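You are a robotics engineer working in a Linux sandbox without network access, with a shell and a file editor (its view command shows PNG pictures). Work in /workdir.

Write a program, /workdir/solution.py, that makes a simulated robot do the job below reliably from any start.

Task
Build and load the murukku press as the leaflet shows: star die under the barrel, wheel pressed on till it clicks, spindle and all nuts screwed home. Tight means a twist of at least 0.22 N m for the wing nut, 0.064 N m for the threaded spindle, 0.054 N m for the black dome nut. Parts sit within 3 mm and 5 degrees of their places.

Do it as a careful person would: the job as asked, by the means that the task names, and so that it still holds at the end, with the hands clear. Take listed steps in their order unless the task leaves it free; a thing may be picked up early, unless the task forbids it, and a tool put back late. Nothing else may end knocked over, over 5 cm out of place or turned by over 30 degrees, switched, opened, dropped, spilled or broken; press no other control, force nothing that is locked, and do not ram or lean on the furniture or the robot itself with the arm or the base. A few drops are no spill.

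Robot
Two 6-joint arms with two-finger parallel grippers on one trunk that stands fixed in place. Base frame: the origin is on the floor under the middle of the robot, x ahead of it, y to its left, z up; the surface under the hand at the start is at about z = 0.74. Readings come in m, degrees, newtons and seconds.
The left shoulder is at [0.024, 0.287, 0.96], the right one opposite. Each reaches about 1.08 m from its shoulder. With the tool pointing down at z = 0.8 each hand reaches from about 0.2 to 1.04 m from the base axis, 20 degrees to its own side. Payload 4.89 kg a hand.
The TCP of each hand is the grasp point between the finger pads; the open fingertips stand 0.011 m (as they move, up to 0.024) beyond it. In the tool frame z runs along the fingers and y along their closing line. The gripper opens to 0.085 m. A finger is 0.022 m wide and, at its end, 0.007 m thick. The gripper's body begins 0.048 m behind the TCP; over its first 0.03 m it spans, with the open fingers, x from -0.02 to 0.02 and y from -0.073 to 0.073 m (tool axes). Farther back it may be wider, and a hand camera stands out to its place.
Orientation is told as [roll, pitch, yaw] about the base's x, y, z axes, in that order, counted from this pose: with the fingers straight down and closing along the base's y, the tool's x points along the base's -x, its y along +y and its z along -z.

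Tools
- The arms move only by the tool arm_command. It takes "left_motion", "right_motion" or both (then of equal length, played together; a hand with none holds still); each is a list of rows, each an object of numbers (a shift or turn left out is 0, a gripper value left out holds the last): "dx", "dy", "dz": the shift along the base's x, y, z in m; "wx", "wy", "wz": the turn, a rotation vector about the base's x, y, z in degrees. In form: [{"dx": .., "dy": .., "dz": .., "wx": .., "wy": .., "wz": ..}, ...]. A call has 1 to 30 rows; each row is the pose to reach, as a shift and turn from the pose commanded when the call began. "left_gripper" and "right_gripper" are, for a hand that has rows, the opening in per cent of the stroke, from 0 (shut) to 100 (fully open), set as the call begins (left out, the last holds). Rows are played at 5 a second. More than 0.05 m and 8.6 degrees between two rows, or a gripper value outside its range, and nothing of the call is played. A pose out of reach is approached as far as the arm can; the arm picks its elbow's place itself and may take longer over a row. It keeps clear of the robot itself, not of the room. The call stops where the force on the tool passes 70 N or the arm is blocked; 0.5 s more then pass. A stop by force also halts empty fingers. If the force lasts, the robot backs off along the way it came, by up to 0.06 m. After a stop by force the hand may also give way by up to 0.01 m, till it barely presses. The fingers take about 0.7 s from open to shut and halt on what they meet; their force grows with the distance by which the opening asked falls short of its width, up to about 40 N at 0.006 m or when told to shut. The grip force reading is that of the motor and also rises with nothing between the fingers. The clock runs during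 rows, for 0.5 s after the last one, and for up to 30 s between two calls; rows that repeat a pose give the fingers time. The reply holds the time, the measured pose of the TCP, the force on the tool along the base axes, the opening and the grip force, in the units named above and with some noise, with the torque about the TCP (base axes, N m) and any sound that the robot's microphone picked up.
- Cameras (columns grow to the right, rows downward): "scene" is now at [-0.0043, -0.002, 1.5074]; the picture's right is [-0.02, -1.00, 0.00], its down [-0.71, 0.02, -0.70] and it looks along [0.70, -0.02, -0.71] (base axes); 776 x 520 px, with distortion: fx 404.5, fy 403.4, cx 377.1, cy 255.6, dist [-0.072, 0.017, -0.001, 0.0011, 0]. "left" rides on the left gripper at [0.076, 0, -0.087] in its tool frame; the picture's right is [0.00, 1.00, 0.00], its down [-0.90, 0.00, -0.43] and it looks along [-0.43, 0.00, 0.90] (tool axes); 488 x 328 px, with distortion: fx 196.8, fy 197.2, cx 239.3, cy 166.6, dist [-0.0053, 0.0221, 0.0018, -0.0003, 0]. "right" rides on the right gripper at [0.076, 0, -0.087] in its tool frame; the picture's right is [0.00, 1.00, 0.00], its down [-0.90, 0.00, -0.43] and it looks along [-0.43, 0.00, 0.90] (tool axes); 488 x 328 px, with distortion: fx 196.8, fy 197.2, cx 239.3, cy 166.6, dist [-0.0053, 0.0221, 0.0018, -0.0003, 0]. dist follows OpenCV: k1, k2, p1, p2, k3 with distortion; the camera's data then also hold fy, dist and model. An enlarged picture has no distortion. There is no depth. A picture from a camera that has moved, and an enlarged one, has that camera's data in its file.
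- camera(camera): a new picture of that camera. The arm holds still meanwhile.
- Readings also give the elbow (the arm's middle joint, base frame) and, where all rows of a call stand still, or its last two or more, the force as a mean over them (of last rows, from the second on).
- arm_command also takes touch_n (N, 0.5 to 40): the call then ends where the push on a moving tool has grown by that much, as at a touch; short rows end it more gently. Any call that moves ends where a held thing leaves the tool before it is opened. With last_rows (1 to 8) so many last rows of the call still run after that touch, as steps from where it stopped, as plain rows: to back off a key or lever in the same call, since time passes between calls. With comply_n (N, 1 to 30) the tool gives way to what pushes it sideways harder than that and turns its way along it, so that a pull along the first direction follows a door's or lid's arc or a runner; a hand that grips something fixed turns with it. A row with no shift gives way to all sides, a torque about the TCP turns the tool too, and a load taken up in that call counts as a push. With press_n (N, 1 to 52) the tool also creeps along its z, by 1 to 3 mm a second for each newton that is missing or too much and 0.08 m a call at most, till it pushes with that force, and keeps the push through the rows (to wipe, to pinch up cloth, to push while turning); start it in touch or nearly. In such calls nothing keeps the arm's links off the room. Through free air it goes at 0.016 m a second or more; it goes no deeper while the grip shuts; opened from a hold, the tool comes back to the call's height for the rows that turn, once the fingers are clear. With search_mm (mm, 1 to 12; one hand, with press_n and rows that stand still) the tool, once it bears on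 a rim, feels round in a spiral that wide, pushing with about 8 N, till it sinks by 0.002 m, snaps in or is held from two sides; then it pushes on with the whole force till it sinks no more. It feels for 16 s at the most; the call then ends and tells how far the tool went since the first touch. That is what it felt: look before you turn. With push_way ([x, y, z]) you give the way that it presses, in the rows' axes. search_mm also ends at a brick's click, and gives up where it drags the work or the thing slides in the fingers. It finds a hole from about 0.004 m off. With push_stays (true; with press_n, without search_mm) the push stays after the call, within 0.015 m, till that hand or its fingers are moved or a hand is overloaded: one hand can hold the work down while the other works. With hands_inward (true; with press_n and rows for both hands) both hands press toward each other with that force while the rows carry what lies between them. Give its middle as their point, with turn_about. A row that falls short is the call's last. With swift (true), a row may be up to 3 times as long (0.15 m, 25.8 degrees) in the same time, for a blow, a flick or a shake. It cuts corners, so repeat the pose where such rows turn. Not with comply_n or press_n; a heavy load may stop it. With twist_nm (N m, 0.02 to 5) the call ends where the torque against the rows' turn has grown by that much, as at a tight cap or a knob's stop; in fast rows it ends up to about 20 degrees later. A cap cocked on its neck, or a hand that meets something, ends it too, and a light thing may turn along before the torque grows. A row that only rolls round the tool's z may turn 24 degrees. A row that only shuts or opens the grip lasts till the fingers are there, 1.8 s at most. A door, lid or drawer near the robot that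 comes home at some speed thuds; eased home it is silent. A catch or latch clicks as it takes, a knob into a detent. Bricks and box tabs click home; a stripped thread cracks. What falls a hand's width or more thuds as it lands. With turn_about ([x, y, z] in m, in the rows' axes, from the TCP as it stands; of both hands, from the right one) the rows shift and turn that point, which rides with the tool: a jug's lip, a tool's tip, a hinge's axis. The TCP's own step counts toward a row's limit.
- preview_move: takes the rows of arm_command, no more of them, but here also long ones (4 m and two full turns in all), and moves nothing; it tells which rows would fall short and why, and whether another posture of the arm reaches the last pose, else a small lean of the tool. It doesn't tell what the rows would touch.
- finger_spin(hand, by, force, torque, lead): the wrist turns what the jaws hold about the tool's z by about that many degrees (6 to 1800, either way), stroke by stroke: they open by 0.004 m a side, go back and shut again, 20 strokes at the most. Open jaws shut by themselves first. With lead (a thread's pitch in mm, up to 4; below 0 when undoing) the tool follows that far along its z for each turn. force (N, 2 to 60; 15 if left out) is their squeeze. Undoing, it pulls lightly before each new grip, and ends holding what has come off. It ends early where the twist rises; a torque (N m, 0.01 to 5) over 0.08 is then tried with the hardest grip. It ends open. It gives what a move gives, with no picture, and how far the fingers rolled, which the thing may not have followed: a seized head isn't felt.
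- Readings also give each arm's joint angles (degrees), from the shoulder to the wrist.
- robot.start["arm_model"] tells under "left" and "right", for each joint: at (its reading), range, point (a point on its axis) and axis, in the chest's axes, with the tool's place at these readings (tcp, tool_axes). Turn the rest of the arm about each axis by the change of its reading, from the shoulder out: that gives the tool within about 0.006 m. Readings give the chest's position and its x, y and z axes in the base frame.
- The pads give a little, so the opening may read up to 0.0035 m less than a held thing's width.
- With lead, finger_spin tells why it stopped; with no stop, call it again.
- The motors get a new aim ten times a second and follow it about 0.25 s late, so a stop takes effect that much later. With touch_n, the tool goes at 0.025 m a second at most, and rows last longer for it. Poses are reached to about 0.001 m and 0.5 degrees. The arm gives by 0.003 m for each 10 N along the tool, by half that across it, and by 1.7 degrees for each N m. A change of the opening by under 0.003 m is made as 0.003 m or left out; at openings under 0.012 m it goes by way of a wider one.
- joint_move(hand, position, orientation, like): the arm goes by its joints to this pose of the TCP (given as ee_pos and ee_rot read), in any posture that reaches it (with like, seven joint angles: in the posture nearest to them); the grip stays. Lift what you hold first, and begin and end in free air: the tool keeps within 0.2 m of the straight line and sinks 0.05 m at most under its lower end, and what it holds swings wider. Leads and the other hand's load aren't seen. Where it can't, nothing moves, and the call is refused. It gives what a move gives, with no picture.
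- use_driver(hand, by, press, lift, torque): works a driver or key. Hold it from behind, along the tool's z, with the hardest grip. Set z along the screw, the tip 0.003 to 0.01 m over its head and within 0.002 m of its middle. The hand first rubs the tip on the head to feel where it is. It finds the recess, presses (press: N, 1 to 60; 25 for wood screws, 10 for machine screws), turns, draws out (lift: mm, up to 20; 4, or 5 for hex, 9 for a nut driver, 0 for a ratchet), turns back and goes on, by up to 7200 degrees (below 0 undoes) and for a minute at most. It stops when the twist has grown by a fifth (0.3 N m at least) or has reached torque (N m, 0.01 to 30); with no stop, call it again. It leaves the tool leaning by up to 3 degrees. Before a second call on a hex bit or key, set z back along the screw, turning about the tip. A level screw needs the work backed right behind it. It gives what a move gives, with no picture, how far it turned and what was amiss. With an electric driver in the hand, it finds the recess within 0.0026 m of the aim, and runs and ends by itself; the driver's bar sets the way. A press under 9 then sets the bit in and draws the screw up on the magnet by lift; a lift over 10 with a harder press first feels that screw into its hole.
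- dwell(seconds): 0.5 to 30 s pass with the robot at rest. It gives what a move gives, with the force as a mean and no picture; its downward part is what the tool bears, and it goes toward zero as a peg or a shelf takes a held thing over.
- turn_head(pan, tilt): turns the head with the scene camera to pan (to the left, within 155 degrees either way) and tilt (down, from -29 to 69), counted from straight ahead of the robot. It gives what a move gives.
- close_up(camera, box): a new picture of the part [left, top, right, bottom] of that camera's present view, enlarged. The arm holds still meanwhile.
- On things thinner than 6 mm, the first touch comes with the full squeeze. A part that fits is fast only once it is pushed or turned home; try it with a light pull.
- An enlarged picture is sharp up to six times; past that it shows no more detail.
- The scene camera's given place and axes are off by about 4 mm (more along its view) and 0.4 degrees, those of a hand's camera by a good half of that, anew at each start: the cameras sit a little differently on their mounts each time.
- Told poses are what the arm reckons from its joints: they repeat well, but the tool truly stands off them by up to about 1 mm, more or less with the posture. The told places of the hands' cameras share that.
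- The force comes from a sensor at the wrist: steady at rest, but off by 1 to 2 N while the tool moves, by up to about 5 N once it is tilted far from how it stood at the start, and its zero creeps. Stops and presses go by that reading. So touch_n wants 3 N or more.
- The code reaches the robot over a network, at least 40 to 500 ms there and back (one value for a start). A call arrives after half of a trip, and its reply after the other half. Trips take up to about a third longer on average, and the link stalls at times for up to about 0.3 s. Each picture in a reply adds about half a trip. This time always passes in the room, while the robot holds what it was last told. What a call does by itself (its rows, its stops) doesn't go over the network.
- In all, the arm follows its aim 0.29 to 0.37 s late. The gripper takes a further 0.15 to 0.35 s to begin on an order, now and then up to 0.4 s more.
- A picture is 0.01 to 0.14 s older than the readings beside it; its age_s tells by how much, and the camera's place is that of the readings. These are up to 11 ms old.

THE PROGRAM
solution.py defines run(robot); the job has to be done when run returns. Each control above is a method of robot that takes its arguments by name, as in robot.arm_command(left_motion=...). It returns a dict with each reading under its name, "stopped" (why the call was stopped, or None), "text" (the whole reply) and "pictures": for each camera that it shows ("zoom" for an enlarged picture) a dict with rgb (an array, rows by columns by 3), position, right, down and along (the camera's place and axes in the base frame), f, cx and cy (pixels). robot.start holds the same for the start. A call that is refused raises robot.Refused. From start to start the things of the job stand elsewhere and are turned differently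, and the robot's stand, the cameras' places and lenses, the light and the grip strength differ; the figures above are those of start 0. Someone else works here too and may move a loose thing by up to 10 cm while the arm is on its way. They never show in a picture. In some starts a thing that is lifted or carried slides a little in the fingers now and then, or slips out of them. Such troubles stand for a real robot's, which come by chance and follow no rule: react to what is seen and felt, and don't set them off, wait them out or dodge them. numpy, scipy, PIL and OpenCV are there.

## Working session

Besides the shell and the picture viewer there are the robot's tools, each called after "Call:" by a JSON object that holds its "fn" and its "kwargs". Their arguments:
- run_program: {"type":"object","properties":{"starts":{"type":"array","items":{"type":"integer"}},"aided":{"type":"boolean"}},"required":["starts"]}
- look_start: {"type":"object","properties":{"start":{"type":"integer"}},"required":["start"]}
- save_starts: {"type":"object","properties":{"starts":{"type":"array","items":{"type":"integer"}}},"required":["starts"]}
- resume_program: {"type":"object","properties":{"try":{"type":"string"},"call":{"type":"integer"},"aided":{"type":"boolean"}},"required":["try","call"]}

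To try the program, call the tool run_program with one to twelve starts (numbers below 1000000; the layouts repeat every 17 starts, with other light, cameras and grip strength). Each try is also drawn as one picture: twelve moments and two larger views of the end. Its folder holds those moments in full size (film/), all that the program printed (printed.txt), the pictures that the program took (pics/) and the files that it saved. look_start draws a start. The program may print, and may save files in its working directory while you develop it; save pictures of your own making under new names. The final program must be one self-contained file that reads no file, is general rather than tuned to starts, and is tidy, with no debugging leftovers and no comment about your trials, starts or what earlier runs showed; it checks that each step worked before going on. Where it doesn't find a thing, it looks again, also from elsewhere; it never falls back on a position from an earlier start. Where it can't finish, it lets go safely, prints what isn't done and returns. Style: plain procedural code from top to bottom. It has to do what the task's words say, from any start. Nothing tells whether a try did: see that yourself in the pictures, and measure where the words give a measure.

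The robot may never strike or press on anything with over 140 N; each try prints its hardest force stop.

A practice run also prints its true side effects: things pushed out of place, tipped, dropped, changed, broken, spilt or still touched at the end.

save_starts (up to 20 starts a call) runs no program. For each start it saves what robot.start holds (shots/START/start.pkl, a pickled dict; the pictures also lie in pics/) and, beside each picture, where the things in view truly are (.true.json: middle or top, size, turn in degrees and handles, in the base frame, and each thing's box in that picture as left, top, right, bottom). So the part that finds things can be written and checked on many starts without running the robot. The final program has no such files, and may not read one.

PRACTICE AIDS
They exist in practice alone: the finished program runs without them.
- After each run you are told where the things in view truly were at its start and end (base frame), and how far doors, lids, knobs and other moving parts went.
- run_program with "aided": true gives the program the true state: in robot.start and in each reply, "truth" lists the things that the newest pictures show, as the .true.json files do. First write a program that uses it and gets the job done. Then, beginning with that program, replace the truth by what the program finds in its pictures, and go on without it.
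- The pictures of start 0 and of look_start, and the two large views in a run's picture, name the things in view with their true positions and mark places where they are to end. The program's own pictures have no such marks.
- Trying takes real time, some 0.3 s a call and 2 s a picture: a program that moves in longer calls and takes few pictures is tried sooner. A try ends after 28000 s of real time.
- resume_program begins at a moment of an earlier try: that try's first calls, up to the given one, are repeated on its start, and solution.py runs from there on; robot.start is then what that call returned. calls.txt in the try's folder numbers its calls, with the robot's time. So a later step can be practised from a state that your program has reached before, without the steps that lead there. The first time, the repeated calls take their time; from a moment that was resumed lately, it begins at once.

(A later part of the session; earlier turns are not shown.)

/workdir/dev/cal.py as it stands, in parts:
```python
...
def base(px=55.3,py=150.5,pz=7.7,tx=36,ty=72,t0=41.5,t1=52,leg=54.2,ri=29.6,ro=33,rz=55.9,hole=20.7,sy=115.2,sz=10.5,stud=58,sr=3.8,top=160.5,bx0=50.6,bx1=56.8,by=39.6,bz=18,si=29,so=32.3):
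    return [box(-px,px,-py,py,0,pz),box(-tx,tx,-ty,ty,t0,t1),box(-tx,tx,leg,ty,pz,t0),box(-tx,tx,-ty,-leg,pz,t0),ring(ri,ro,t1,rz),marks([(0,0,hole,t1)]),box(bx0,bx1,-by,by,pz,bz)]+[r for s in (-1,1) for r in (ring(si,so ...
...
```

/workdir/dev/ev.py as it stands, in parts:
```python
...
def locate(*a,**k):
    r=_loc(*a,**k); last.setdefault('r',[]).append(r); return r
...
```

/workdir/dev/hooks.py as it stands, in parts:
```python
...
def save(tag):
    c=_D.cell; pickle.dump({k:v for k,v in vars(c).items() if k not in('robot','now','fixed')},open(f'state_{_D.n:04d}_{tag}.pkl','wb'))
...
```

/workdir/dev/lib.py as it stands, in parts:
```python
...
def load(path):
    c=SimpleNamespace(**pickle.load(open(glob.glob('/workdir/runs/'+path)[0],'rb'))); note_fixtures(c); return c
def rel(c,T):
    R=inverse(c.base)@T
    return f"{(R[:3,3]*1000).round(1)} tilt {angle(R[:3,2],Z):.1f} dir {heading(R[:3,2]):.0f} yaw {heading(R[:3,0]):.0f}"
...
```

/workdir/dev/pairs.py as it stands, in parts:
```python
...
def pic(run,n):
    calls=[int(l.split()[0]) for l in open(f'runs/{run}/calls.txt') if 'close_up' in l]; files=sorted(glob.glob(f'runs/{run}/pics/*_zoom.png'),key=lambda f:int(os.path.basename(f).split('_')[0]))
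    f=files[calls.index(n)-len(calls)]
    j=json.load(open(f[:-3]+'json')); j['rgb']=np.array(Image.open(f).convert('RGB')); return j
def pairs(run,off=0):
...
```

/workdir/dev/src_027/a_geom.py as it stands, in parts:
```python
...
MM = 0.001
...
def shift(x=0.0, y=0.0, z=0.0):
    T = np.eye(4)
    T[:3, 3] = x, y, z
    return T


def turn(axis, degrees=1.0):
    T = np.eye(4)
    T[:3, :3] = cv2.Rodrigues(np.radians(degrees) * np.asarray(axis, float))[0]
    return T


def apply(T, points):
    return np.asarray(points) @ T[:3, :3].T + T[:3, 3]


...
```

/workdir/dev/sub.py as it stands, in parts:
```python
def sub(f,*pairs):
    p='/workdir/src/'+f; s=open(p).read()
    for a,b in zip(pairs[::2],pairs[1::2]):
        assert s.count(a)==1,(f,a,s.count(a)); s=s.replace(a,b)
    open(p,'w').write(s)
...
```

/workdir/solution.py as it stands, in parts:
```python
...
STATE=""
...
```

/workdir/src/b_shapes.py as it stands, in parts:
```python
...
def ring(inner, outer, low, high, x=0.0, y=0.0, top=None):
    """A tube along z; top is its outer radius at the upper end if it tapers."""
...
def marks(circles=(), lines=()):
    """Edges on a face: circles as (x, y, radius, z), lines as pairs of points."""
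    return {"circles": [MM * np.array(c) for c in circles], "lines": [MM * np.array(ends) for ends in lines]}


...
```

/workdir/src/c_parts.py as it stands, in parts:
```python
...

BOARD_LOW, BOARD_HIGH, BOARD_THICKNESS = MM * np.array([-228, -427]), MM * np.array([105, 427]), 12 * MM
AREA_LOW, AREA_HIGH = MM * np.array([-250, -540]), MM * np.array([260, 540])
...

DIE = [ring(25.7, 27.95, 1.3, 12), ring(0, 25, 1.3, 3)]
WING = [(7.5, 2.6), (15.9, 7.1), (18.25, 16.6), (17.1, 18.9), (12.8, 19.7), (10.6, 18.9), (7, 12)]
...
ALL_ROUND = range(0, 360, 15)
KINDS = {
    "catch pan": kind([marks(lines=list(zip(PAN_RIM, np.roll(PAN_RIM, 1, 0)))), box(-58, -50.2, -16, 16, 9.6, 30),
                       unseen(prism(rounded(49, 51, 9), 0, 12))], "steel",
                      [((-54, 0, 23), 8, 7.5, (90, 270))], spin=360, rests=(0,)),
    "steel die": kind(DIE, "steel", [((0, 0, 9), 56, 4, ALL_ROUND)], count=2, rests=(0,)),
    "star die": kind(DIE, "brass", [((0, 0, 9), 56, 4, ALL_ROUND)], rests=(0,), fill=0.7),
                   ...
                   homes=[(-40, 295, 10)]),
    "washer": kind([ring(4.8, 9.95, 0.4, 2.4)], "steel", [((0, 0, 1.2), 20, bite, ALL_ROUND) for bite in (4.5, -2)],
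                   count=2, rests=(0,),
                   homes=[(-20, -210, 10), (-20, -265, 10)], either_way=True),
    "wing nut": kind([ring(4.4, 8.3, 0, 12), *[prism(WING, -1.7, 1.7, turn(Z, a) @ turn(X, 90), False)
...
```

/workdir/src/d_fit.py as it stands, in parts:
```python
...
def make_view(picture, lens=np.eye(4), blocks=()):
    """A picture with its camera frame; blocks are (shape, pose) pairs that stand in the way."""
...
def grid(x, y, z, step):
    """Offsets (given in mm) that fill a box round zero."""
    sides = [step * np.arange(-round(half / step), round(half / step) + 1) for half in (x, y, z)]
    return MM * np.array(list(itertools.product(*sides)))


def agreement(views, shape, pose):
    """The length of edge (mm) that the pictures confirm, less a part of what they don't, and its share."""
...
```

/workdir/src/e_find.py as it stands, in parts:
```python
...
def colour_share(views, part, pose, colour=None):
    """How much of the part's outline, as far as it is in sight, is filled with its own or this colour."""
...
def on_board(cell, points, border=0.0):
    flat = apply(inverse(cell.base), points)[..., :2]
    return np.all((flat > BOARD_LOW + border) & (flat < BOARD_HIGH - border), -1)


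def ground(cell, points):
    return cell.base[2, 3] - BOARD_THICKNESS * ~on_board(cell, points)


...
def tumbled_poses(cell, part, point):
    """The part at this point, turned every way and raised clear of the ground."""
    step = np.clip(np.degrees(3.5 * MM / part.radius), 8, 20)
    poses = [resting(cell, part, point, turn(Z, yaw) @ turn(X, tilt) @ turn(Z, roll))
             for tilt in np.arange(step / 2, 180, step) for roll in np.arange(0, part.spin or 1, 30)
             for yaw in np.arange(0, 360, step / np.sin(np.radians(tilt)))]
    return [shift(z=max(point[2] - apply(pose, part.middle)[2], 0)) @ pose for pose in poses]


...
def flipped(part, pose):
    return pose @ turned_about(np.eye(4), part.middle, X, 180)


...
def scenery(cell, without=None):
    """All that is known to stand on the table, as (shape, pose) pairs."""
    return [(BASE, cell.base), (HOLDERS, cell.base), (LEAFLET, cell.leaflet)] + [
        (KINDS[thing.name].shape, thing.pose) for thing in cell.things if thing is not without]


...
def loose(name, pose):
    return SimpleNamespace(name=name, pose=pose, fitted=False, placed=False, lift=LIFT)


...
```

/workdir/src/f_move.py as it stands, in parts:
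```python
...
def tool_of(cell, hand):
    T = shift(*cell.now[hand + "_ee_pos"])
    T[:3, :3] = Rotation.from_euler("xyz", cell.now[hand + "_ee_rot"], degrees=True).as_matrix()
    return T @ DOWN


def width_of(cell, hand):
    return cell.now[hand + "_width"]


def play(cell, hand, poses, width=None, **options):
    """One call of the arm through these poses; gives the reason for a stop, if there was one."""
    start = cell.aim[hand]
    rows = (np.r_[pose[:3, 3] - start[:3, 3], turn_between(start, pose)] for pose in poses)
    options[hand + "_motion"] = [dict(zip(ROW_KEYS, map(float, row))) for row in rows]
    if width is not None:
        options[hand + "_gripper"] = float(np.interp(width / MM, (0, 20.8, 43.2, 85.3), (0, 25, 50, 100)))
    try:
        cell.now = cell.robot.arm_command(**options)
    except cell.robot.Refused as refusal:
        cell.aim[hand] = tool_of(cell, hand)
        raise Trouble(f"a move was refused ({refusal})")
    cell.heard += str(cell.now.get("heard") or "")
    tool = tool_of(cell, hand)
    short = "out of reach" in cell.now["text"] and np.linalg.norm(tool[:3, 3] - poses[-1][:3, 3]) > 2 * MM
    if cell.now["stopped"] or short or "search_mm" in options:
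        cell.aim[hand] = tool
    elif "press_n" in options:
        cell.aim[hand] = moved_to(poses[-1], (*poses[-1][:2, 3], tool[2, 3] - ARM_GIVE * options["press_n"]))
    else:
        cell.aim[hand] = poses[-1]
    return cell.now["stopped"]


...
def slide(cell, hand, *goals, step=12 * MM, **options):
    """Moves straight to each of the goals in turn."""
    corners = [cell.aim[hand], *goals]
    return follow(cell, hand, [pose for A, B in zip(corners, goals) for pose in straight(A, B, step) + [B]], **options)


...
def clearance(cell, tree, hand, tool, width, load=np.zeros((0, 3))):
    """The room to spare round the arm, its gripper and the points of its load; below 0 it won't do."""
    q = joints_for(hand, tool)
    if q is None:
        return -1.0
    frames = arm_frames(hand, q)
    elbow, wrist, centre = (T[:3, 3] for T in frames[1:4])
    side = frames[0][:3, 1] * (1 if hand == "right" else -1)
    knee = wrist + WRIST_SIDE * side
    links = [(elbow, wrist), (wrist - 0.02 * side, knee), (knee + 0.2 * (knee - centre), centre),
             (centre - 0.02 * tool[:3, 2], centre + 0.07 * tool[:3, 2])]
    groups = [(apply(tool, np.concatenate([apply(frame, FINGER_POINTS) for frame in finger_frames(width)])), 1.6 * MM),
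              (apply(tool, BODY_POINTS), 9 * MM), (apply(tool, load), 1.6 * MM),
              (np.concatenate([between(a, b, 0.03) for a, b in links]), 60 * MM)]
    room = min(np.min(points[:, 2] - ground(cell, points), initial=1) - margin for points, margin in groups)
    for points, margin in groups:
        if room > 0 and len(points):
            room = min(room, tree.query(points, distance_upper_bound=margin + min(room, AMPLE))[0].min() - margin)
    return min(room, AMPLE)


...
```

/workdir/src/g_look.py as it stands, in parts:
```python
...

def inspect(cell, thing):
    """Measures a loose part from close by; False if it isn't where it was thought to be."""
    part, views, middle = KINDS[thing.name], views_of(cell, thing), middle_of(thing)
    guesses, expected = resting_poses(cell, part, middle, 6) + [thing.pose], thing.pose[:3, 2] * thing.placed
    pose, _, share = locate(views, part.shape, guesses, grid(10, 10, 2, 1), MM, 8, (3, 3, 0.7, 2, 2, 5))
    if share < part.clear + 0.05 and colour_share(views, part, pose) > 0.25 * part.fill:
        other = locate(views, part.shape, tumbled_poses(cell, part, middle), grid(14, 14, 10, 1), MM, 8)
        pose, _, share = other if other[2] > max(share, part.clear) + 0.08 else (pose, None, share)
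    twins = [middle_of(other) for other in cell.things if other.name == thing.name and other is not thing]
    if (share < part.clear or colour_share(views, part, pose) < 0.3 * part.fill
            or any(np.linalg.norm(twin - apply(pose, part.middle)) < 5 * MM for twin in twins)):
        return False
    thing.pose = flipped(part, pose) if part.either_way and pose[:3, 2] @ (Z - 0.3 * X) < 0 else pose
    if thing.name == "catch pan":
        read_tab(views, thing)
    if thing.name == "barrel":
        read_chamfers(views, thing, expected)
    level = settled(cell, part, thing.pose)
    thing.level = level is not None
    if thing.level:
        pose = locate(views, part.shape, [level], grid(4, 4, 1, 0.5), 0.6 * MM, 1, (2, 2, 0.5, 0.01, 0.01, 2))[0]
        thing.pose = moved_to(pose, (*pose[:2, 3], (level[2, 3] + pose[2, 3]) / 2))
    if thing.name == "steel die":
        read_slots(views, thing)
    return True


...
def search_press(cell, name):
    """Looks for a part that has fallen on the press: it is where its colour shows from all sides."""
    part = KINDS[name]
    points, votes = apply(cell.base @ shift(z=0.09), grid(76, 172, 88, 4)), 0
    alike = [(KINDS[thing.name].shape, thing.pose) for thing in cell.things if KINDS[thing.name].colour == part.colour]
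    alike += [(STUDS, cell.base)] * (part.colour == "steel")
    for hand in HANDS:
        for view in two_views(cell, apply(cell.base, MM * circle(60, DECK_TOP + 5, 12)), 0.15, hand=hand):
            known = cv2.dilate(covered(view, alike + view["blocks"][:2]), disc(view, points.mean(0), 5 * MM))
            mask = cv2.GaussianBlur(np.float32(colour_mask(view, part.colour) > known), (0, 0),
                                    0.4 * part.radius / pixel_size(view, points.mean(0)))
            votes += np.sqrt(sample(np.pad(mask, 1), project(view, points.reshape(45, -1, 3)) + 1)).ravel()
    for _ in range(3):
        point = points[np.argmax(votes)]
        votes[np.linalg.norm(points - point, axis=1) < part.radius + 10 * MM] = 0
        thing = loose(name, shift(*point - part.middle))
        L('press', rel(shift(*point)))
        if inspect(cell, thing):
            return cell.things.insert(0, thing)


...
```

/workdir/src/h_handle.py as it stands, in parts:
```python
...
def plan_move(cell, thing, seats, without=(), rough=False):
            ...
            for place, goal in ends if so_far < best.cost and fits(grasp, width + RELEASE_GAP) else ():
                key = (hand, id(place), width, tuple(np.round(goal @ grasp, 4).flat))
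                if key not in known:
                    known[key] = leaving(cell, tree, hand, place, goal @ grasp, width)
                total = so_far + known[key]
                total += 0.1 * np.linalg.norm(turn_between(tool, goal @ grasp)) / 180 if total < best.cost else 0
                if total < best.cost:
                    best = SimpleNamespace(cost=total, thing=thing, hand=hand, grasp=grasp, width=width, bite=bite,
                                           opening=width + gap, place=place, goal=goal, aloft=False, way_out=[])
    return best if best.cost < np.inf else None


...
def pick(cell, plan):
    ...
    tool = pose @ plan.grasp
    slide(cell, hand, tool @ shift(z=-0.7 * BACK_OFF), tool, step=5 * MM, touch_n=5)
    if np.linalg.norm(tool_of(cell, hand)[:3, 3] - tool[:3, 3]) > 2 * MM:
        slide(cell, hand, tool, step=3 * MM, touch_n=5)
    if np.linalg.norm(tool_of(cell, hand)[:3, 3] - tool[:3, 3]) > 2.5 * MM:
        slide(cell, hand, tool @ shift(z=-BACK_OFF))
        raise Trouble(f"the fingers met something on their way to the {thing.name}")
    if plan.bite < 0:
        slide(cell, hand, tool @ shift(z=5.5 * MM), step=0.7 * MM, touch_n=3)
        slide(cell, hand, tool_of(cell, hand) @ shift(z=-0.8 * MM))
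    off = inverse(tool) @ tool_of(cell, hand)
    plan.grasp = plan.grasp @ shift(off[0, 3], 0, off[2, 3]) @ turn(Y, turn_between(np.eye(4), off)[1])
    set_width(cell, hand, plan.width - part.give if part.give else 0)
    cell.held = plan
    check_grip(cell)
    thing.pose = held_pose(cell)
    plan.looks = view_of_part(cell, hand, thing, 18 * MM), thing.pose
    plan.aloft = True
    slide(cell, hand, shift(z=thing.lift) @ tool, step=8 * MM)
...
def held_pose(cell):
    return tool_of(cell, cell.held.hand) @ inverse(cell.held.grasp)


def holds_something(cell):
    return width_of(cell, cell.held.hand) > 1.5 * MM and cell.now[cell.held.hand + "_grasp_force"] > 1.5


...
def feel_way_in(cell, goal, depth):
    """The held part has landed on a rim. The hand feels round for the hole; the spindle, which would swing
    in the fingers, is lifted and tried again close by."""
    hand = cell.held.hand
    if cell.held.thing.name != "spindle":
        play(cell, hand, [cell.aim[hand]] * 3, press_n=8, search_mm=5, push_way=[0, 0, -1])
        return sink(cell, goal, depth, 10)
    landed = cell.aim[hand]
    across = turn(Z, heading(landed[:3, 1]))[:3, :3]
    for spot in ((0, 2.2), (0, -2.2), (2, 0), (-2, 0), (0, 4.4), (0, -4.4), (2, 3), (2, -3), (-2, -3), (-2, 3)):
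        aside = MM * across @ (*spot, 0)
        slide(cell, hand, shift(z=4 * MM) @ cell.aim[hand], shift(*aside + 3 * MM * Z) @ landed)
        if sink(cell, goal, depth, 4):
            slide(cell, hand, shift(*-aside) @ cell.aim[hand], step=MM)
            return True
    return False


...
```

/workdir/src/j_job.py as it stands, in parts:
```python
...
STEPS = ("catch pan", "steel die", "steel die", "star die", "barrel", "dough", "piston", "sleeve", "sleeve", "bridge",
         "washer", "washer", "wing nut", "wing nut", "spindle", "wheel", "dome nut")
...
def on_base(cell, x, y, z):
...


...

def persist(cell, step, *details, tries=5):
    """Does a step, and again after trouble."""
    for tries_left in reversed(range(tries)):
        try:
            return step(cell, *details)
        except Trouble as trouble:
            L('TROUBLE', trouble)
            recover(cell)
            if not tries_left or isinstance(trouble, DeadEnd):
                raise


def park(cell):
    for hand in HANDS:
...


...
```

View /workdir/v/m.png

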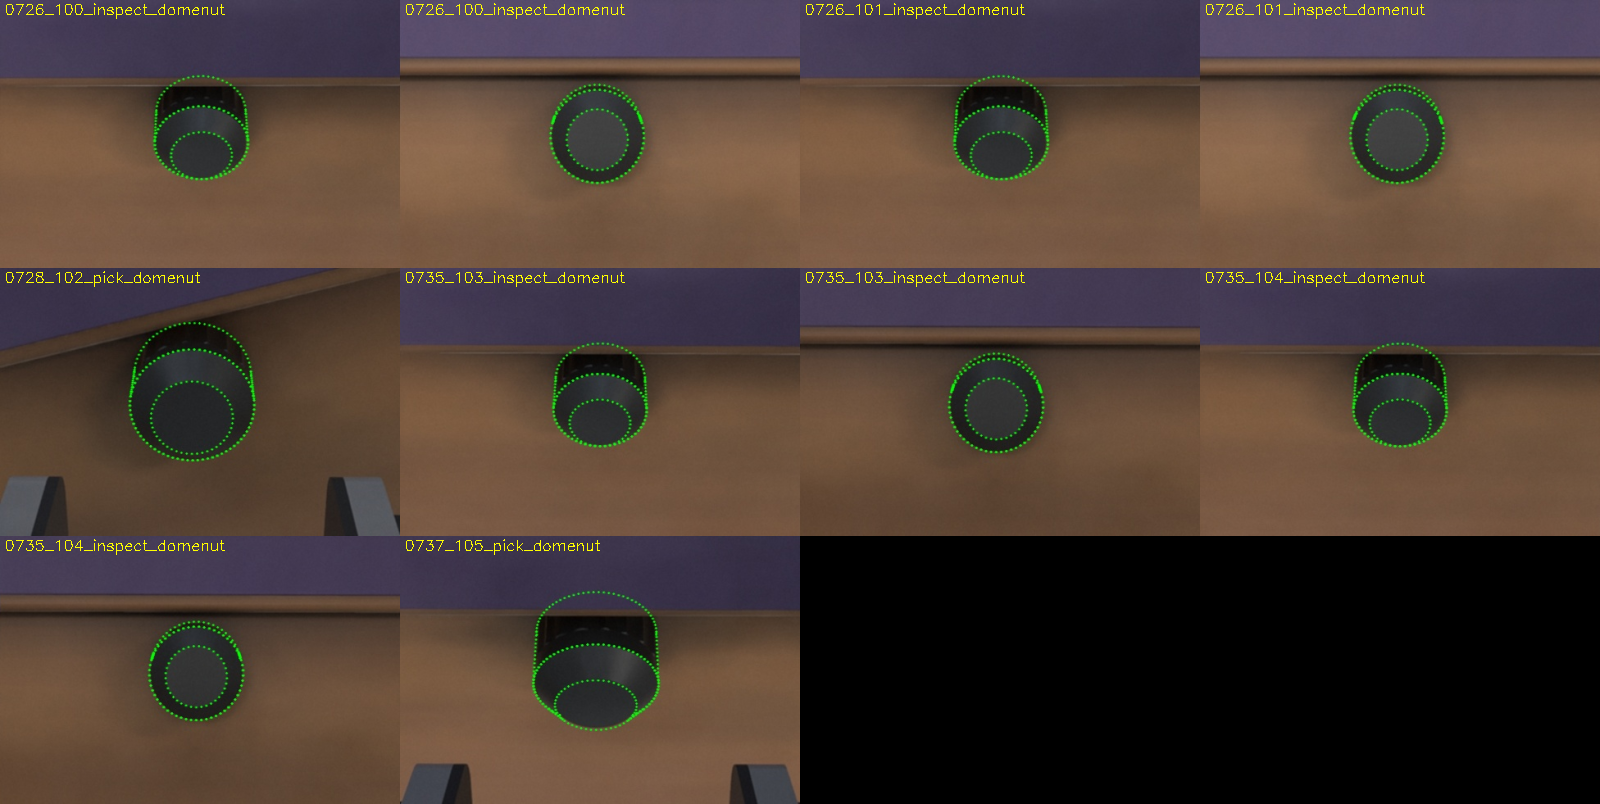

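```bash
cd /workdir && cat > /tmp/e7.py <<'EOF'
exec(open('/workdir/dev/sub.py').read())
sub('c_parts.py','MM * np.array([-228, -427]), MM * np.array([105, 427])','MM * np.array([-230, -430]), MM * np.array([110, 430])',
'DIE = [ring(25.7, 27.95, 1.3, 12), ring(0, 25, 1.3, 3)]','DIE = [ring(25.7, 27.95, 1.3, 12), ring(0, 26.65, 0, 3), marks([(0, 0, 25, 3)])]',
'''[((0, 0, 1.2), 20, bite, ALL_ROUND) for bite in (4.5, -2)],
                   count=2, rests=(0,),
''','''[((0, 0, 1.2), 20, -2, ALL_ROUND)], count=2, rests=(0,),
''')
sub('e_find.py','''def ground(cell, points):
    return cell.base[2, 3] - BOARD_THICKNESS * ~on_board(cell, points)''','''def ground(cell, points, margin=0.0):
    return cell.base[2, 3] - BOARD_THICKNESS * ~on_board(cell, points, -margin)''',
'turn(X, tilt) @ turn(Z, roll))','turn(X, tilt) @ turn(Z, roll - np.sign(90 - tilt) * yaw))')
sub('f_move.py','points[:, 2] - ground(cell, points), initial=1)','points[:, 2] - ground(cell, points, margin), initial=1)',
'''    tool = tool_of(cell, hand)
    short =''','''    if cell.held and "left the tool" in cell.now["text"]:
        cell.held.lost = True
    tool = tool_of(cell, hand)
    short =''')
sub('h_handle.py','aloft=False, way_out=[])','aloft=False, lost=False, way_out=[])',
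'''        slide(cell, hand, tool @ shift(z=5.5 * MM), step=0.7 * MM, touch_n=3)
        slide(cell, hand, tool_of(cell, hand) @ shift(z=-0.8 * MM))
''','''        slide(cell, hand, tool @ shift(z=7.5 * MM), step=0.7 * MM, touch_n=3)
''',
'''    return width_of(cell, cell.held.hand) > 1.5 * MM and cell.now[cell.held.hand + "_grasp_force"] > 1.5
''','''    hand = cell.held.hand
    return not cell.held.lost and width_of(cell, hand) > 1.5 * MM and cell.now[hand + "_grasp_force"] > 1.5
''')
sub('g_look.py','def inspect(cell, thing):','def inspect(cell, thing, fallen=False):',
'''    if share < part.clear + 0.05 and colour_share(views, part, pose) > 0.25 * part.fill:
''','''    if fallen or share < part.clear + 0.1 and colour_share(views, part, pose) > 0.25 * part.fill:
''','other if other[2] > max(share, part.clear) + 0.08 else','other if other[2] > max(share + 0.04, part.clear + 0.08) else',
'''        if inspect(cell, thing):
            return cell.things.insert''','''        if inspect(cell, thing, fallen=True):
            return cell.things.insert''')
sub('j_job.py','*details, tries=5)','*details, tries=7)')
EOF
python3 /tmp/e7.py; cat > dev/m2.py <<'EOF'
# fault injection: the fingers are opened over the press once for each step
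_rng=None; _follow=follow; _todo=[False]
def follow(cell,hand,poses,width=None,**o):
    f=sys._getframe(1)
    if _todo[0] and f.f_code.co_name=='travel' and f.f_back.f_code.co_name=='bring':
        _todo[0]=False
        d=[np.linalg.norm((p-poses[-1])[:2,3]) for p in poses]; far=_rng.choice([0,0.015,0.03,0.05,0.08])
        k=next(i for i,x in enumerate(d) if x<=far+1e-6)
        _follow(cell,hand,poses[:k+1],width)
        if not cell.held.lost:
            L('INJECT',cell.held.thing.name,rel(held_pose(cell)))
            play(cell,hand,poses[k:k+3],width_of(cell,hand)+0.02); cell.held.lost=True
        return 'injected'
    return _follow(cell,hand,poses,width,**o)
_turn_home=turn_home
def turn_home(cell,screw):
    if cell.held.thing.name=='spindle': _turn_home(cell,screw)
    else: screw.length=screw.pitch/2
def dev_main(cell):
    global _rng
    _rng=np.random.default_rng(int(np.sum(cell.robot.start['pictures']['scene']['rgb'].astype(int))))
    if not STATE:
        persist(cell, get_ready, tries=2); save('ready')
    for name in STEPS[sum(t.fitted for t in cell.things):]:
        L('=====',name); _todo[0]=name not in SKIP
        try: persist(cell, fit, name, tries=4)
        except Trouble as t:
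            L('FAILED',name,t); print('FAILED',name,t)
            if name in('star die','sleeve','bridge','spindle','wheel','barrel'): break
            th=next((x for x in cell.things if x.name==name and not x.fitted),None)
            if th is None: th=loose(name,on_base(cell,600,0,0)); cell.things.append(th)
            th.fitted=True
        save(name.replace(' ',''))
    park(cell)
SKIP=('catch pan',)
EOF
cat > /tmp/t.py <<'EOF'
__name__='x'
exec(open('/workdir/dev/pairs.py').read())
def L(*a): pass
c=load('029_start35/state_*steeldie.pkl'); c.things=[t for t in c.things if t.name!='steel die' or t.fitted]
for n in (154,158,170):
    V=[make_view(pic('029_start35',j),c.lens['left'],blocks=scenery(c)) for j in (n-2,n)]
    views_of=lambda *a: V
    t=loose('steel die',shift(*apply(c.base,(-.008,.12,.026))-KINDS['steel die'].middle)); t0=time.time()
    print(inspect(c,t,True),rel(c,t.pose),agreement(V,DIE,t.pose),locate(V,DIE,[flipped(KINDS['steel die'],t.pose)],grid(2,2,2,1))[1:],t.slotted,time.time()-t0)
EOF
OMP_NUM_THREADS=1 python3 /tmp/t.py; OMP_NUM_THREADS=1 python3 dev/ev.py close all "steel die" "star die" wheel 2>&1 | cut -c1-200
```

```text
True [ -4.9 120.   23.7] tilt 173.5 dir 138 yaw -5 (np.float64(206.46117630449749), np.float64(0.6323194317236124)) (np.float64(359.3809413378581), np.float64(0.7331371091930038)) True 15.517899990081787
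True [ -4.8 120.1  23.6] tilt 173.3 dir 134 yaw -5 (np.float64(173.9726120345755), np.float64(0.5970105205817865)) (np.float64(348.76684665903167), np.float64(0.7220480247717416)) True 15.480488300323486
True [ -5.9 120.6  11.2] tilt 4.0 dir -35 yaw -6 (np.float64(251.29017425108532), np.float64(0.6283756398444859)) (np.float64(211.36395868184223), np.float64(0.6393027383056398)) True 15.129334211349487
1 8s 
2 8s 
3 22s 
4 6s 
5 6s 
6 5s 
7 8s 
8 6s 
9 5s 
10 8s 
11 6s 
12 5s 
13 7s 
14 7s 
15 6s 
16 22s 
```

```bash
cd /workdir; wc -l src/*; cat src/a_geom* src/b_shapes* src/c_parts*
```

```text
  118 src/a_geom.py
  131 src/b_shapes.py
  106 src/c_parts.py
  174 src/d_fit.py
  206 src/e_find.py
  173 src/f_move.py
  271 src/g_look.py
  329 src/h_handle.py
  145 src/i_screw.py
  267 src/j_job.py
 1920 total
import itertools
from types import SimpleNamespace

import cv2
import numpy as np
from numpy.linalg import inv as inverse
from scipy.spatial import ConvexHull, cKDTree
from scipy.spatial.transform import Rotation

# ---------------------------------------------------------------- frames

MM = 0.001
X, Y, Z = np.eye(3)
HANDS = ("left", "right")
DOWN = np.diag([-1.0, 1.0, -1.0, 1.0])
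MIRROR = np.diag([1.0, -1.0, 1.0, 1.0])


def shift(x=0.0, y=0.0, z=0.0):
    T = np.eye(4)
    T[:3, 3] = x, y, z
    return T


def turn(axis, degrees=1.0):
    T = np.eye(4)
    T[:3, :3] = cv2.Rodrigues(np.radians(degrees) * np.asarray(axis, float))[0]
    return T


def apply(T, points):
    return np.asarray(points) @ T[:3, :3].T + T[:3, 3]


def unit(v):
    return v / np.maximum(np.linalg.norm(v, axis=-1, keepdims=True), 1e-12)


def angle(a, b):
    return np.degrees(np.arctan2(np.linalg.norm(np.cross(a, b)), np.dot(a, b)))


def heading(v):
    return np.degrees(np.arctan2(v[1], v[0]))


def wrap(degrees, period=360):
    return (degrees + period / 2) % period - period / 2


def turn_between(A, B):
    """The rotation vector, in degrees, that turns frame A into frame B."""
    return Rotation.from_matrix(B[:3, :3] @ A[:3, :3].T).as_rotvec(degrees=True)


def turned_about(T, point, axis, degrees=1.0):
    return shift(*point) @ turn(axis, degrees) @ shift(*-np.asarray(point)) @ T


def moved_to(T, point):
    return shift(*(np.asarray(point) - T[:3, 3])) @ T


def aligned(T, old, new):
    """T, turned about its origin by the least turn that takes direction old to new."""
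    axis = np.cross(old, new)
    if np.linalg.norm(axis) < 1e-9:
        axis = np.cross(old, [0.6, 0.48, 0.64])
    return turned_about(T, T[:3, 3], unit(axis), angle(old, new))


# ---------------------------------------------------------------- arms

SHOULDER = np.array([0.06, -0.42, 0.96])
UPPER_ARM, FOREARM, WRIST_SIDE, WRIST_AHEAD, TOOL_LENGTH = 0.425, 0.392, 0.134, 0.1, 0.242
JOINT_LOW = np.array([-100, -60, 9, -30, 15, -171])
JOINT_HIGH = np.array([100, 108, 158, 240, 165, 171])


def sided(hand, T):
    """The left arm is the right one's mirror image."""
    return MIRROR @ T @ MIRROR if hand == "left" else T


def arm_frames(hand, q):
    """Frames at shoulder, elbow, first wrist joint, wrist centre and TCP."""
    shoulder = shift(*SHOULDER) @ turn(Z, q[0]) @ turn(Y, q[1])
    elbow = shoulder @ shift(z=UPPER_ARM) @ turn(Y, q[2])
    wrist = elbow @ shift(z=FOREARM) @ turn(Y, -q[3])
    centre = wrist @ shift(WRIST_AHEAD, WRIST_SIDE) @ turn(X, 90 - q[4])
    tcp = centre @ turn(Z, -q[5]) @ DOWN @ shift(z=TOOL_LENGTH)
    return [sided(hand, T) for T in (shoulder, elbow, wrist, centre, tcp)]


def joints_for(hand, tool, leeway=0):
    """Joint angles for a tool pose with the elbow up, or None if it is out of reach."""
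    T = sided(hand, tool)
    w = T[:3, 3] - TOOL_LENGTH * T[:3, 2] - SHOULDER
    radius = np.hypot(w[0], w[1])
    if radius < 0.25:
        return None
    q1 = heading(w) - np.degrees(np.arcsin(WRIST_SIDE / radius))
    plane = turn(Z, -q1)[:3, :3]
    w, R = plane @ w, plane @ T[:3, :3]
    pitch = np.arctan2(-R[0, 2], -R[2, 2])
    ahead, up = w[0] - WRIST_AHEAD * np.cos(pitch), w[2] + WRIST_AHEAD * np.sin(pitch)
    cosine = (ahead ** 2 + up ** 2 - UPPER_ARM ** 2 - FOREARM ** 2) / (2 * UPPER_ARM * FOREARM)
    if abs(cosine) > 1:
        return None
    q3 = np.arccos(cosine)
    q2 = np.arctan2(ahead, up) - np.arctan2(FOREARM * np.sin(q3), UPPER_ARM + FOREARM * cosine)
    rest = turn(Y, -np.degrees(pitch))[:3, :3] @ R @ DOWN[:3, :3]
    q5 = np.pi / 2 - np.arctan2(-rest[1, 2], rest[2, 2])
    q6 = np.arctan2(rest[0, 1], rest[0, 0])
    q = np.r_[q1, np.degrees([q2, q3, q2 + q3 - pitch, q5, q6])]
    return q if np.all(q > JOINT_LOW - leeway) and np.all(q < JOINT_HIGH + leeway) else None


# ---------------------------------------------------------------- shapes (given in mm)

def circle(radius, z, count, x=0.0, y=0.0):
    a = np.linspace(0, 2 * np.pi, count, endpoint=False)
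    return np.c_[x + radius * np.cos(a), y + radius * np.sin(a), np.full(count, z)]


def ring(inner, outer, low, high, x=0.0, y=0.0, top=None):
    """A tube along z; top is its outer radius at the upper end if it tapers."""
    top = outer if top is None else top
    rims = {(outer, low), (top, high), (inner, low), (inner, high)}
    return {"ring": MM * np.array([x, y, inner, outer, top, low, high]),
            "circles": [MM * np.array([x, y, r, z]) for r, z in sorted(rims) if r > 0], "lines": [], "bore": MM * inner,
            "loops": [MM * circle(r, z, 12 + 2 * int(outer), x, y) for r, z in ((outer, low), (top, high))]}


def prism(outline, low, high, pose=np.eye(4), corners=True):
    """A convex outline, counter-clockwise, raised from low to high."""
    under, over = (MM * np.c_[outline, np.full(len(outline), z)] for z in (low, high))
    normals = np.r_[unit(np.cross(np.roll(under, -1, 0) - under, Z)), [-Z, Z]] @ pose[:3, :3].T
    under, over = apply(pose, under), apply(pose, over)
    lines = [(loop[i - 1], loop[i]) for loop in (under, over) for i in range(len(loop))]
    return {"normals": normals, "offsets": np.sum(normals * np.r_[under, under[:1], over[:1]], 1),
            "circles": [], "lines": lines + (list(zip(under, over)) if corners else []), "bore": 0,
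            "loops": [under, over]}


def box(x0, x1, y0, y1, z0, z1, pose=np.eye(4)):
    return prism([(x0, y0), (x1, y0), (x1, y1), (x0, y1)], z0, z1, pose)


def rounded(x, y, radius):
    """The outline of a rectangle with round corners."""
    arcs = np.radians([90 * corner + a for corner in range(4) for a in (0, 30, 60, 90)])
    signs = np.repeat([(1, 1), (-1, 1), (-1, -1), (1, -1)], 4, 0)
    return signs * (x - radius, y - radius) + radius * np.c_[np.cos(arcs), np.sin(arcs)]


def unseen(solid):
    """The solid as an obstacle only, with no edges to look for."""
    return {key: value for key, value in solid.items() if key != "ring"} | {"circles": [], "lines": []}


def marks(circles=(), lines=()):
    """Edges on a face: circles as (x, y, radius, z), lines as pairs of points."""
    return {"circles": [MM * np.array(c) for c in circles], "lines": [MM * np.array(ends) for ends in lines]}


def smooth(shape):
    """A convex shape with rounded edges, of which only the outline shows."""
    return [solid | {"smooth": True} for solid in shape]


def between(a, b, step):
    """Points from a to b; both may be lists of points."""
    return np.linspace(a, b, int(np.max(np.linalg.norm(b - a, axis=-1)) / step) + 2)


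def surface(shape, step):
    """Points all over the outside of the shape."""
    points = []
    for solid in shape:
        if "loops" in solid:
            loops = np.array(solid["loops"])
            sides = [between(loops[:, i - 1], loops[:, i], step)[1:] for i in range(loops.shape[1])]
            under, over = np.concatenate(sides).swapaxes(0, 1)
            points += [between(under, over, step)] + [
                between(loop, loop.mean(0) + solid["bore"] * unit(loop - loop.mean(0)), step) for loop in (under, over)]
    points = np.concatenate([patch.reshape(-1, 3) for patch in points])
    return points[np.unique(np.round(points / (0.8 * step)), axis=0, return_index=True)[1]]


def hidden(shape, points, eye):
    """Which of the points the shape hides from the eye."""
    ray = eye - points
    ray[np.abs(ray) < 1e-9] = 1e-9
    out = np.zeros(len(points), bool)
    skin = 0.15 * MM
    for solid in shape:
        if "ring" in solid:
            x, y, inner, outer, top, low, high = solid["ring"]
            ends = (np.array([[low + skin], [high - skin]]) - points[:, 2]) / ray[:, 2]
            flat = points[:, :2] - (x, y)
            a, b, c = np.sum(ray[:, :2] ** 2, 1), np.sum(flat * ray[:, :2], 1), np.sum(flat ** 2, 1)
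            wall, bore = (np.sqrt(np.maximum(b * b - a * (c - r * r), 0))
                          for r in (min(outer, top) - skin, inner + skin))
            enter = np.maximum(np.maximum(ends.min(0), (-b - wall) / a), 0)
            leave = np.minimum(ends.max(0), (-b + wall) / a)
            out |= (enter < leave) & ~((inner > 0) & (enter >= (-b - bore) / a) & (leave <= (-b + bore) / a))
        elif "normals" in solid:
            slope = ray @ solid["normals"].T + 1e-12
            cross = (solid["offsets"] - skin - points @ solid["normals"].T) / slope
            enter = np.maximum(np.where(slope < 0, cross, 0).max(1), 0)
            out |= enter < np.where(slope > 0, cross, 1).min(1)
    return out


def in_sight(blocks, points, eye):
    """Which of the points none of these (shape, pose) pairs hides from the eye."""
    seen = np.ones(len(points), bool)
    for shape, pose in blocks:
        seen &= ~hidden(shape, apply(inverse(pose), points), apply(inverse(pose), eye))
    return seen


def limbs(solid, eye):
    """The two straight outlines of a ring as the eye sees it."""
    x, y, _, outer, top, low, high = solid["ring"]
    to_eye = eye - (x, y, low)
    facing = (outer + (top - outer) * to_eye[2] / (high - low)) / max(np.hypot(*to_eye[:2]), 1e-9)
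    angles = np.arctan2(to_eye[1], to_eye[0]) + np.arccos(np.clip(facing, -1, 1)) * np.array([-1, 1])
    return [[(x + r * np.cos(a), y + r * np.sin(a), z) for r, z in ((outer, low), (top, high))]
            for a in angles if abs(facing) < 0.95]


def edge_points(shape, eye, step):
    """Points and directions along the edges and outlines of the shape that the eye sees."""
    points, ways = [], []
    for solid in shape:
        for x, y, radius, z in solid["circles"]:
            points.append(circle(radius, z, int(2 * np.pi * radius / step) + 1, x, y))
            ways.append(np.cross(Z, points[-1] - (x, y, z)) / radius)
        for a, b in np.array(solid["lines"] + (limbs(solid, eye) if "ring" in solid else [])):
            count = int(np.linalg.norm(b - a) / step + 0.6)
            points.append(a + np.outer((np.arange(count) + 0.5) / max(count, 1), b - a))
            ways.append(np.tile(unit(b - a), (count, 1)))
    points, ways = np.concatenate(points), np.concatenate(ways)
    seen = ~hidden(shape, points, eye)
    return points[seen], ways[seen]


# ---------------------------------------------------------------- the kit (mm; origin under the base's middle)

SIDES = (1, -1)
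STUD_Y, SIDE_RING_Y, PLATE_TOP, DECK_TOP, STUD_TOP = 58, 115.5, 7.9, 52, 160.2
STUDS = [ring(0, 3.8, DECK_TOP, STUD_TOP, y=side * STUD_Y) for side in SIDES]
BASE = [box(-55.3, 55.3, -150.7, 150.7, 0, PLATE_TOP), box(-36, 36, -72, 72, 41.5, DECK_TOP),
        box(-36, 36, 54, 72, PLATE_TOP, 41.5), box(-36, 36, -72, -54, PLATE_TOP, 41.5),
        box(50.4, 56.4, -39.5, 39.5, PLATE_TOP, 18.8), ring(29.65, 33, DECK_TOP, 55.7),
        marks([(0, 0, 20.6, DECK_TOP)]),
        *[ring(29, 32.8, PLATE_TOP, 11, y=side * SIDE_RING_Y) for side in SIDES],
        *STUDS]

BOARD_LOW, BOARD_HIGH, BOARD_THICKNESS = MM * np.array([-230, -430]), MM * np.array([110, 430]), 12 * MM
AREA_LOW, AREA_HIGH = MM * np.array([-250, -540]), MM * np.array([260, 540])
TABLE_HEIGHT = 0.74
HOLDERS = [ring(6.5, 14.3, 0, 28.3, 53.7, -365),
           *[ring(0, 3, 0, 8, x, y) for x, y in ((-100, -200), (-100, -275), (-176, -270))],
           *[ring(0, radius, 0, top, x, y) for x, radius, top in ((-20, 6, 10), (-20, 3.3, 15), (60, 3, 20))
             for y in (-210, -265)],
           *[box(-60, -20, y - 4, y + 4, 0, 10) for y in (255, 335)]]
LEAFLET, LEAFLET_ROOM = [box(0, 1, -214, 214, 0, 306)], [box(-10, 10, -250, 250, -15, 325)]

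DIE = [ring(25.7, 27.95, 1.3, 12), ring(0, 26.65, 0, 3), marks([(0, 0, 25, 3)])]
WING = [(7.5, 2.6), (15.9, 7.1), (18.25, 16.6), (17.1, 18.9), (12.8, 19.7), (10.6, 18.9), (7, 12)]
PAN_RIM = np.c_[rounded(49.7, 51.6, 9), np.full(16, 12.6)]


def kind(shape, colour, grips, count=1, spin=0, rests=(0, 90, 180), homes=(), fill=0.9, ridged=False, give=0, clear=0.45,
         either_way=False):
    """A kind of part, standing on its origin as it does in the press.

    A grip is (point between the pads, width, how far the fingertips reach past it, closing directions).
    spin is the turn after which the part looks the same (0: round), rests are the tilts it can lie at,
    and homes the places of its holders on the board."""
    cloud, sparse = (np.r_[points, points[points[:, 2] < points[:, 2].min() + 1e-6] * (0.95, 0.95, 0)]
                     for points in (surface(shape, 2 * MM), surface(shape, 4 * MM)))
    hull = ConvexHull(np.concatenate([loop for solid in shape for loop in solid.get("loops", ())] + [cloud[cloud[:, 2] == 0]]))
    return SimpleNamespace(shape=shape, colour=colour, grips=grips, count=count, spin=spin, rests=rests, homes=homes,
                           lying=next((tilt for tilt in rests if 80 < tilt < 120), None),
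                           fill=fill, ridged=ridged, clear=clear, either_way=either_way, give=give * MM, cloud=cloud, faces=hull.equations,
                           sparse=np.r_[sparse, hull.points[hull.vertices]],
                           middle=(cloud.min(0) + cloud.max(0)) / 2, radius=np.ptp(cloud, axis=0).max() / 2)


ALL_ROUND = range(0, 360, 15)
KINDS = {
    "catch pan": kind([marks(lines=list(zip(PAN_RIM, np.roll(PAN_RIM, 1, 0)))), box(-58, -50.2, -16, 16, 9.6, 30),
                       unseen(prism(rounded(49, 51, 9), 0, 12))], "steel",
                      [((-54, 0, 23), 8, 7.5, (90, 270))], spin=360, rests=(0,)),
    "steel die": kind(DIE, "steel", [((0, 0, 9), 56, 4, ALL_ROUND)], count=2, rests=(0,)),
    "star die": kind(DIE, "brass", [((0, 0, 9), 56, 4, ALL_ROUND)], rests=(0,), fill=0.7),
    "barrel": kind([ring(22.2, 24.55, 1.2, 62), ring(21.45, 23.35, 0, 61.4)], "brass",
                   [((0, 0, z), 49, 10, ALL_ROUND) for z in (50, 36, 20)], rests=(0, 90), fill=0.6),
    "dough": kind(smooth([ring(0, 17.4, 0, 2.8, top=19.5), ring(0, 19.5, 2.8, 33.2),
                          ring(0, 19.5, 33.2, 36, top=17.4)]), "dough", [((0, 0, 26), 39, 7, ALL_ROUND)],
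                  rests=(0, 90), fill=0.75, give=6.5, clear=0.4, either_way=True),
    "piston": kind([ring(0, 21.2, 1.5, 10), ring(0, 9, 10, 36)], "steel", [((0, 0, 31), 18, 4.5, ALL_ROUND)],
                   rests=(0, 115, 180)),
    "sleeve": kind([ring(4.5, 7.95, 0.8, 84)], "steel", [((0, 0, z), 16, 9, ALL_ROUND) for z in (72, 52)], count=2,
                   rests=(0, 90), homes=[(60, -210, 0), (60, -265, 0)], fill=0.25, either_way=True),
    "bridge": kind([box(-15, 15, -72.8, 72.8, 0, 12), ring(6.1, 13.5, 12, 22),
                    marks([(0, side * STUD_Y, 4.3, 12) for side in SIDES])], "green",
                   [((0, 0, 7), 30, 5, (90, 270)), ((0, 0, 18), 27, 4, ALL_ROUND)], spin=180, rests=(0,),
                   homes=[(-40, 295, 10)]),
    "washer": kind([ring(4.8, 9.95, 0.4, 2.4)], "steel", [((0, 0, 1.2), 20, -2, ALL_ROUND)], count=2, rests=(0,),
                   homes=[(-20, -210, 10), (-20, -265, 10)], either_way=True),
    "wing nut": kind([ring(4.4, 8.3, 0, 12), *[prism(WING, -1.7, 1.7, turn(Z, a) @ turn(X, 90), False)
                                               for a in (0, 180)]], "brass",
                     [((0, 0, 6), 16.5, 3.5, (0, 180)), ((0, 0, 15.5), 36.5, 4.5, (90, 270))], count=2, spin=180,
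                     fill=0.55),
    "spindle": kind([ring(0, 4.3, 1.2, 59), ring(0, 12.4, 59, 71.5), ring(0, 4.2, 71.5, 89), ring(0, 2.5, 89, 97),
                     unseen(ring(0, 5, 1.2, 59))], "steel", [((0, 0, 65.3), 25.5, 5, ALL_ROUND)],
                    rests=(69, 76, 83, 90, 97, 104), fill=0.75, ridged=True, clear=0.3),
    "wheel": kind([ring(30.8, 38.9, 1.3, 8), ring(5.1, 11, 1.3, 18),
                   *[box(10, 32, -4.1, 4.1, 2.4, 7, turn(Z, a)) for a in (0, 120, 240)]], "red",
                  [((0, 0, 13.5), 22, 3.5, ALL_ROUND)], spin=120, rests=(0, 165), fill=0.55),
    "dome nut": kind([ring(0, 10.9, 0.6, 12.6), ring(0, 10.9, 12.6, 17.1, top=7), marks([(0, 0, 4.5, 0.6)])], "black",
                     [((0, 0, z), 22, bite, ALL_ROUND) for z, bite in ((7.5, 4.5), (9.5, 3.5), (4, 3.5))], fill=0.45),
}


# ---------------------------------------------------------------- the gripper (mm, tool frame)

STROKE = 85.3 * MM
CAMERA = shift(0.0755, 0, -0.0874) @ turn(Y, -25.48) @ turn(Z, 90)
PAD_EDGES = [marks(lines=[line for s in SIDES for line in (
    ((11, s * 43.85, -26.4), (11, s * 43.85, 5)), ((11, s * 48.94, -26.4), (11, s * 48.94, 5)),
    ((11, s * 43.85, -26.4), (11, s * 48.94, -26.4)), ((-11, s * 42.48, -20.4), (-11, s * 42.48, 5)),
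    ((-5, s * 42.48, 11), (5, s * 42.48, 11)), ((10.04, s * 43.85, 8.85), (10.04, s * 48.94, 8.85)))])]
FINGER = [prism(rounded(11, 18.75, 5.5) - (0, 18.75), -6.4, 0, turn(X, 90)), box(-8, 8, 0, 12.5, -45, -6.5),
          box(-14, 14, -2, 33, -62, -44)]
BODY = [box(-20, 20, -76, 76, -95, -48), ring(0, 38, -170, -95), box(-56, -32, -15, 15, -125, -82),
        box(62, 98, -15, 15, -118, -81), box(35, 70, -15, 15, -128, -100)]
FINGER_POINTS = np.r_[surface(FINGER[:2], 3.5 * MM), surface(FINGER[2:], 7 * MM)]
BODY_POINTS = surface(BODY, 12 * MM)


def fingertip(width):
    """How far the fingertips stand beyond the TCP at this opening."""
    return MM * (np.sqrt(57.15 ** 2 - (width / MM / 2 - 4.9) ** 2) - 31.9)


def finger_frames(width):
    return [turn(Z, a) @ shift(0, width / 2, fingertip(width)) for a in (0, 180)]
```

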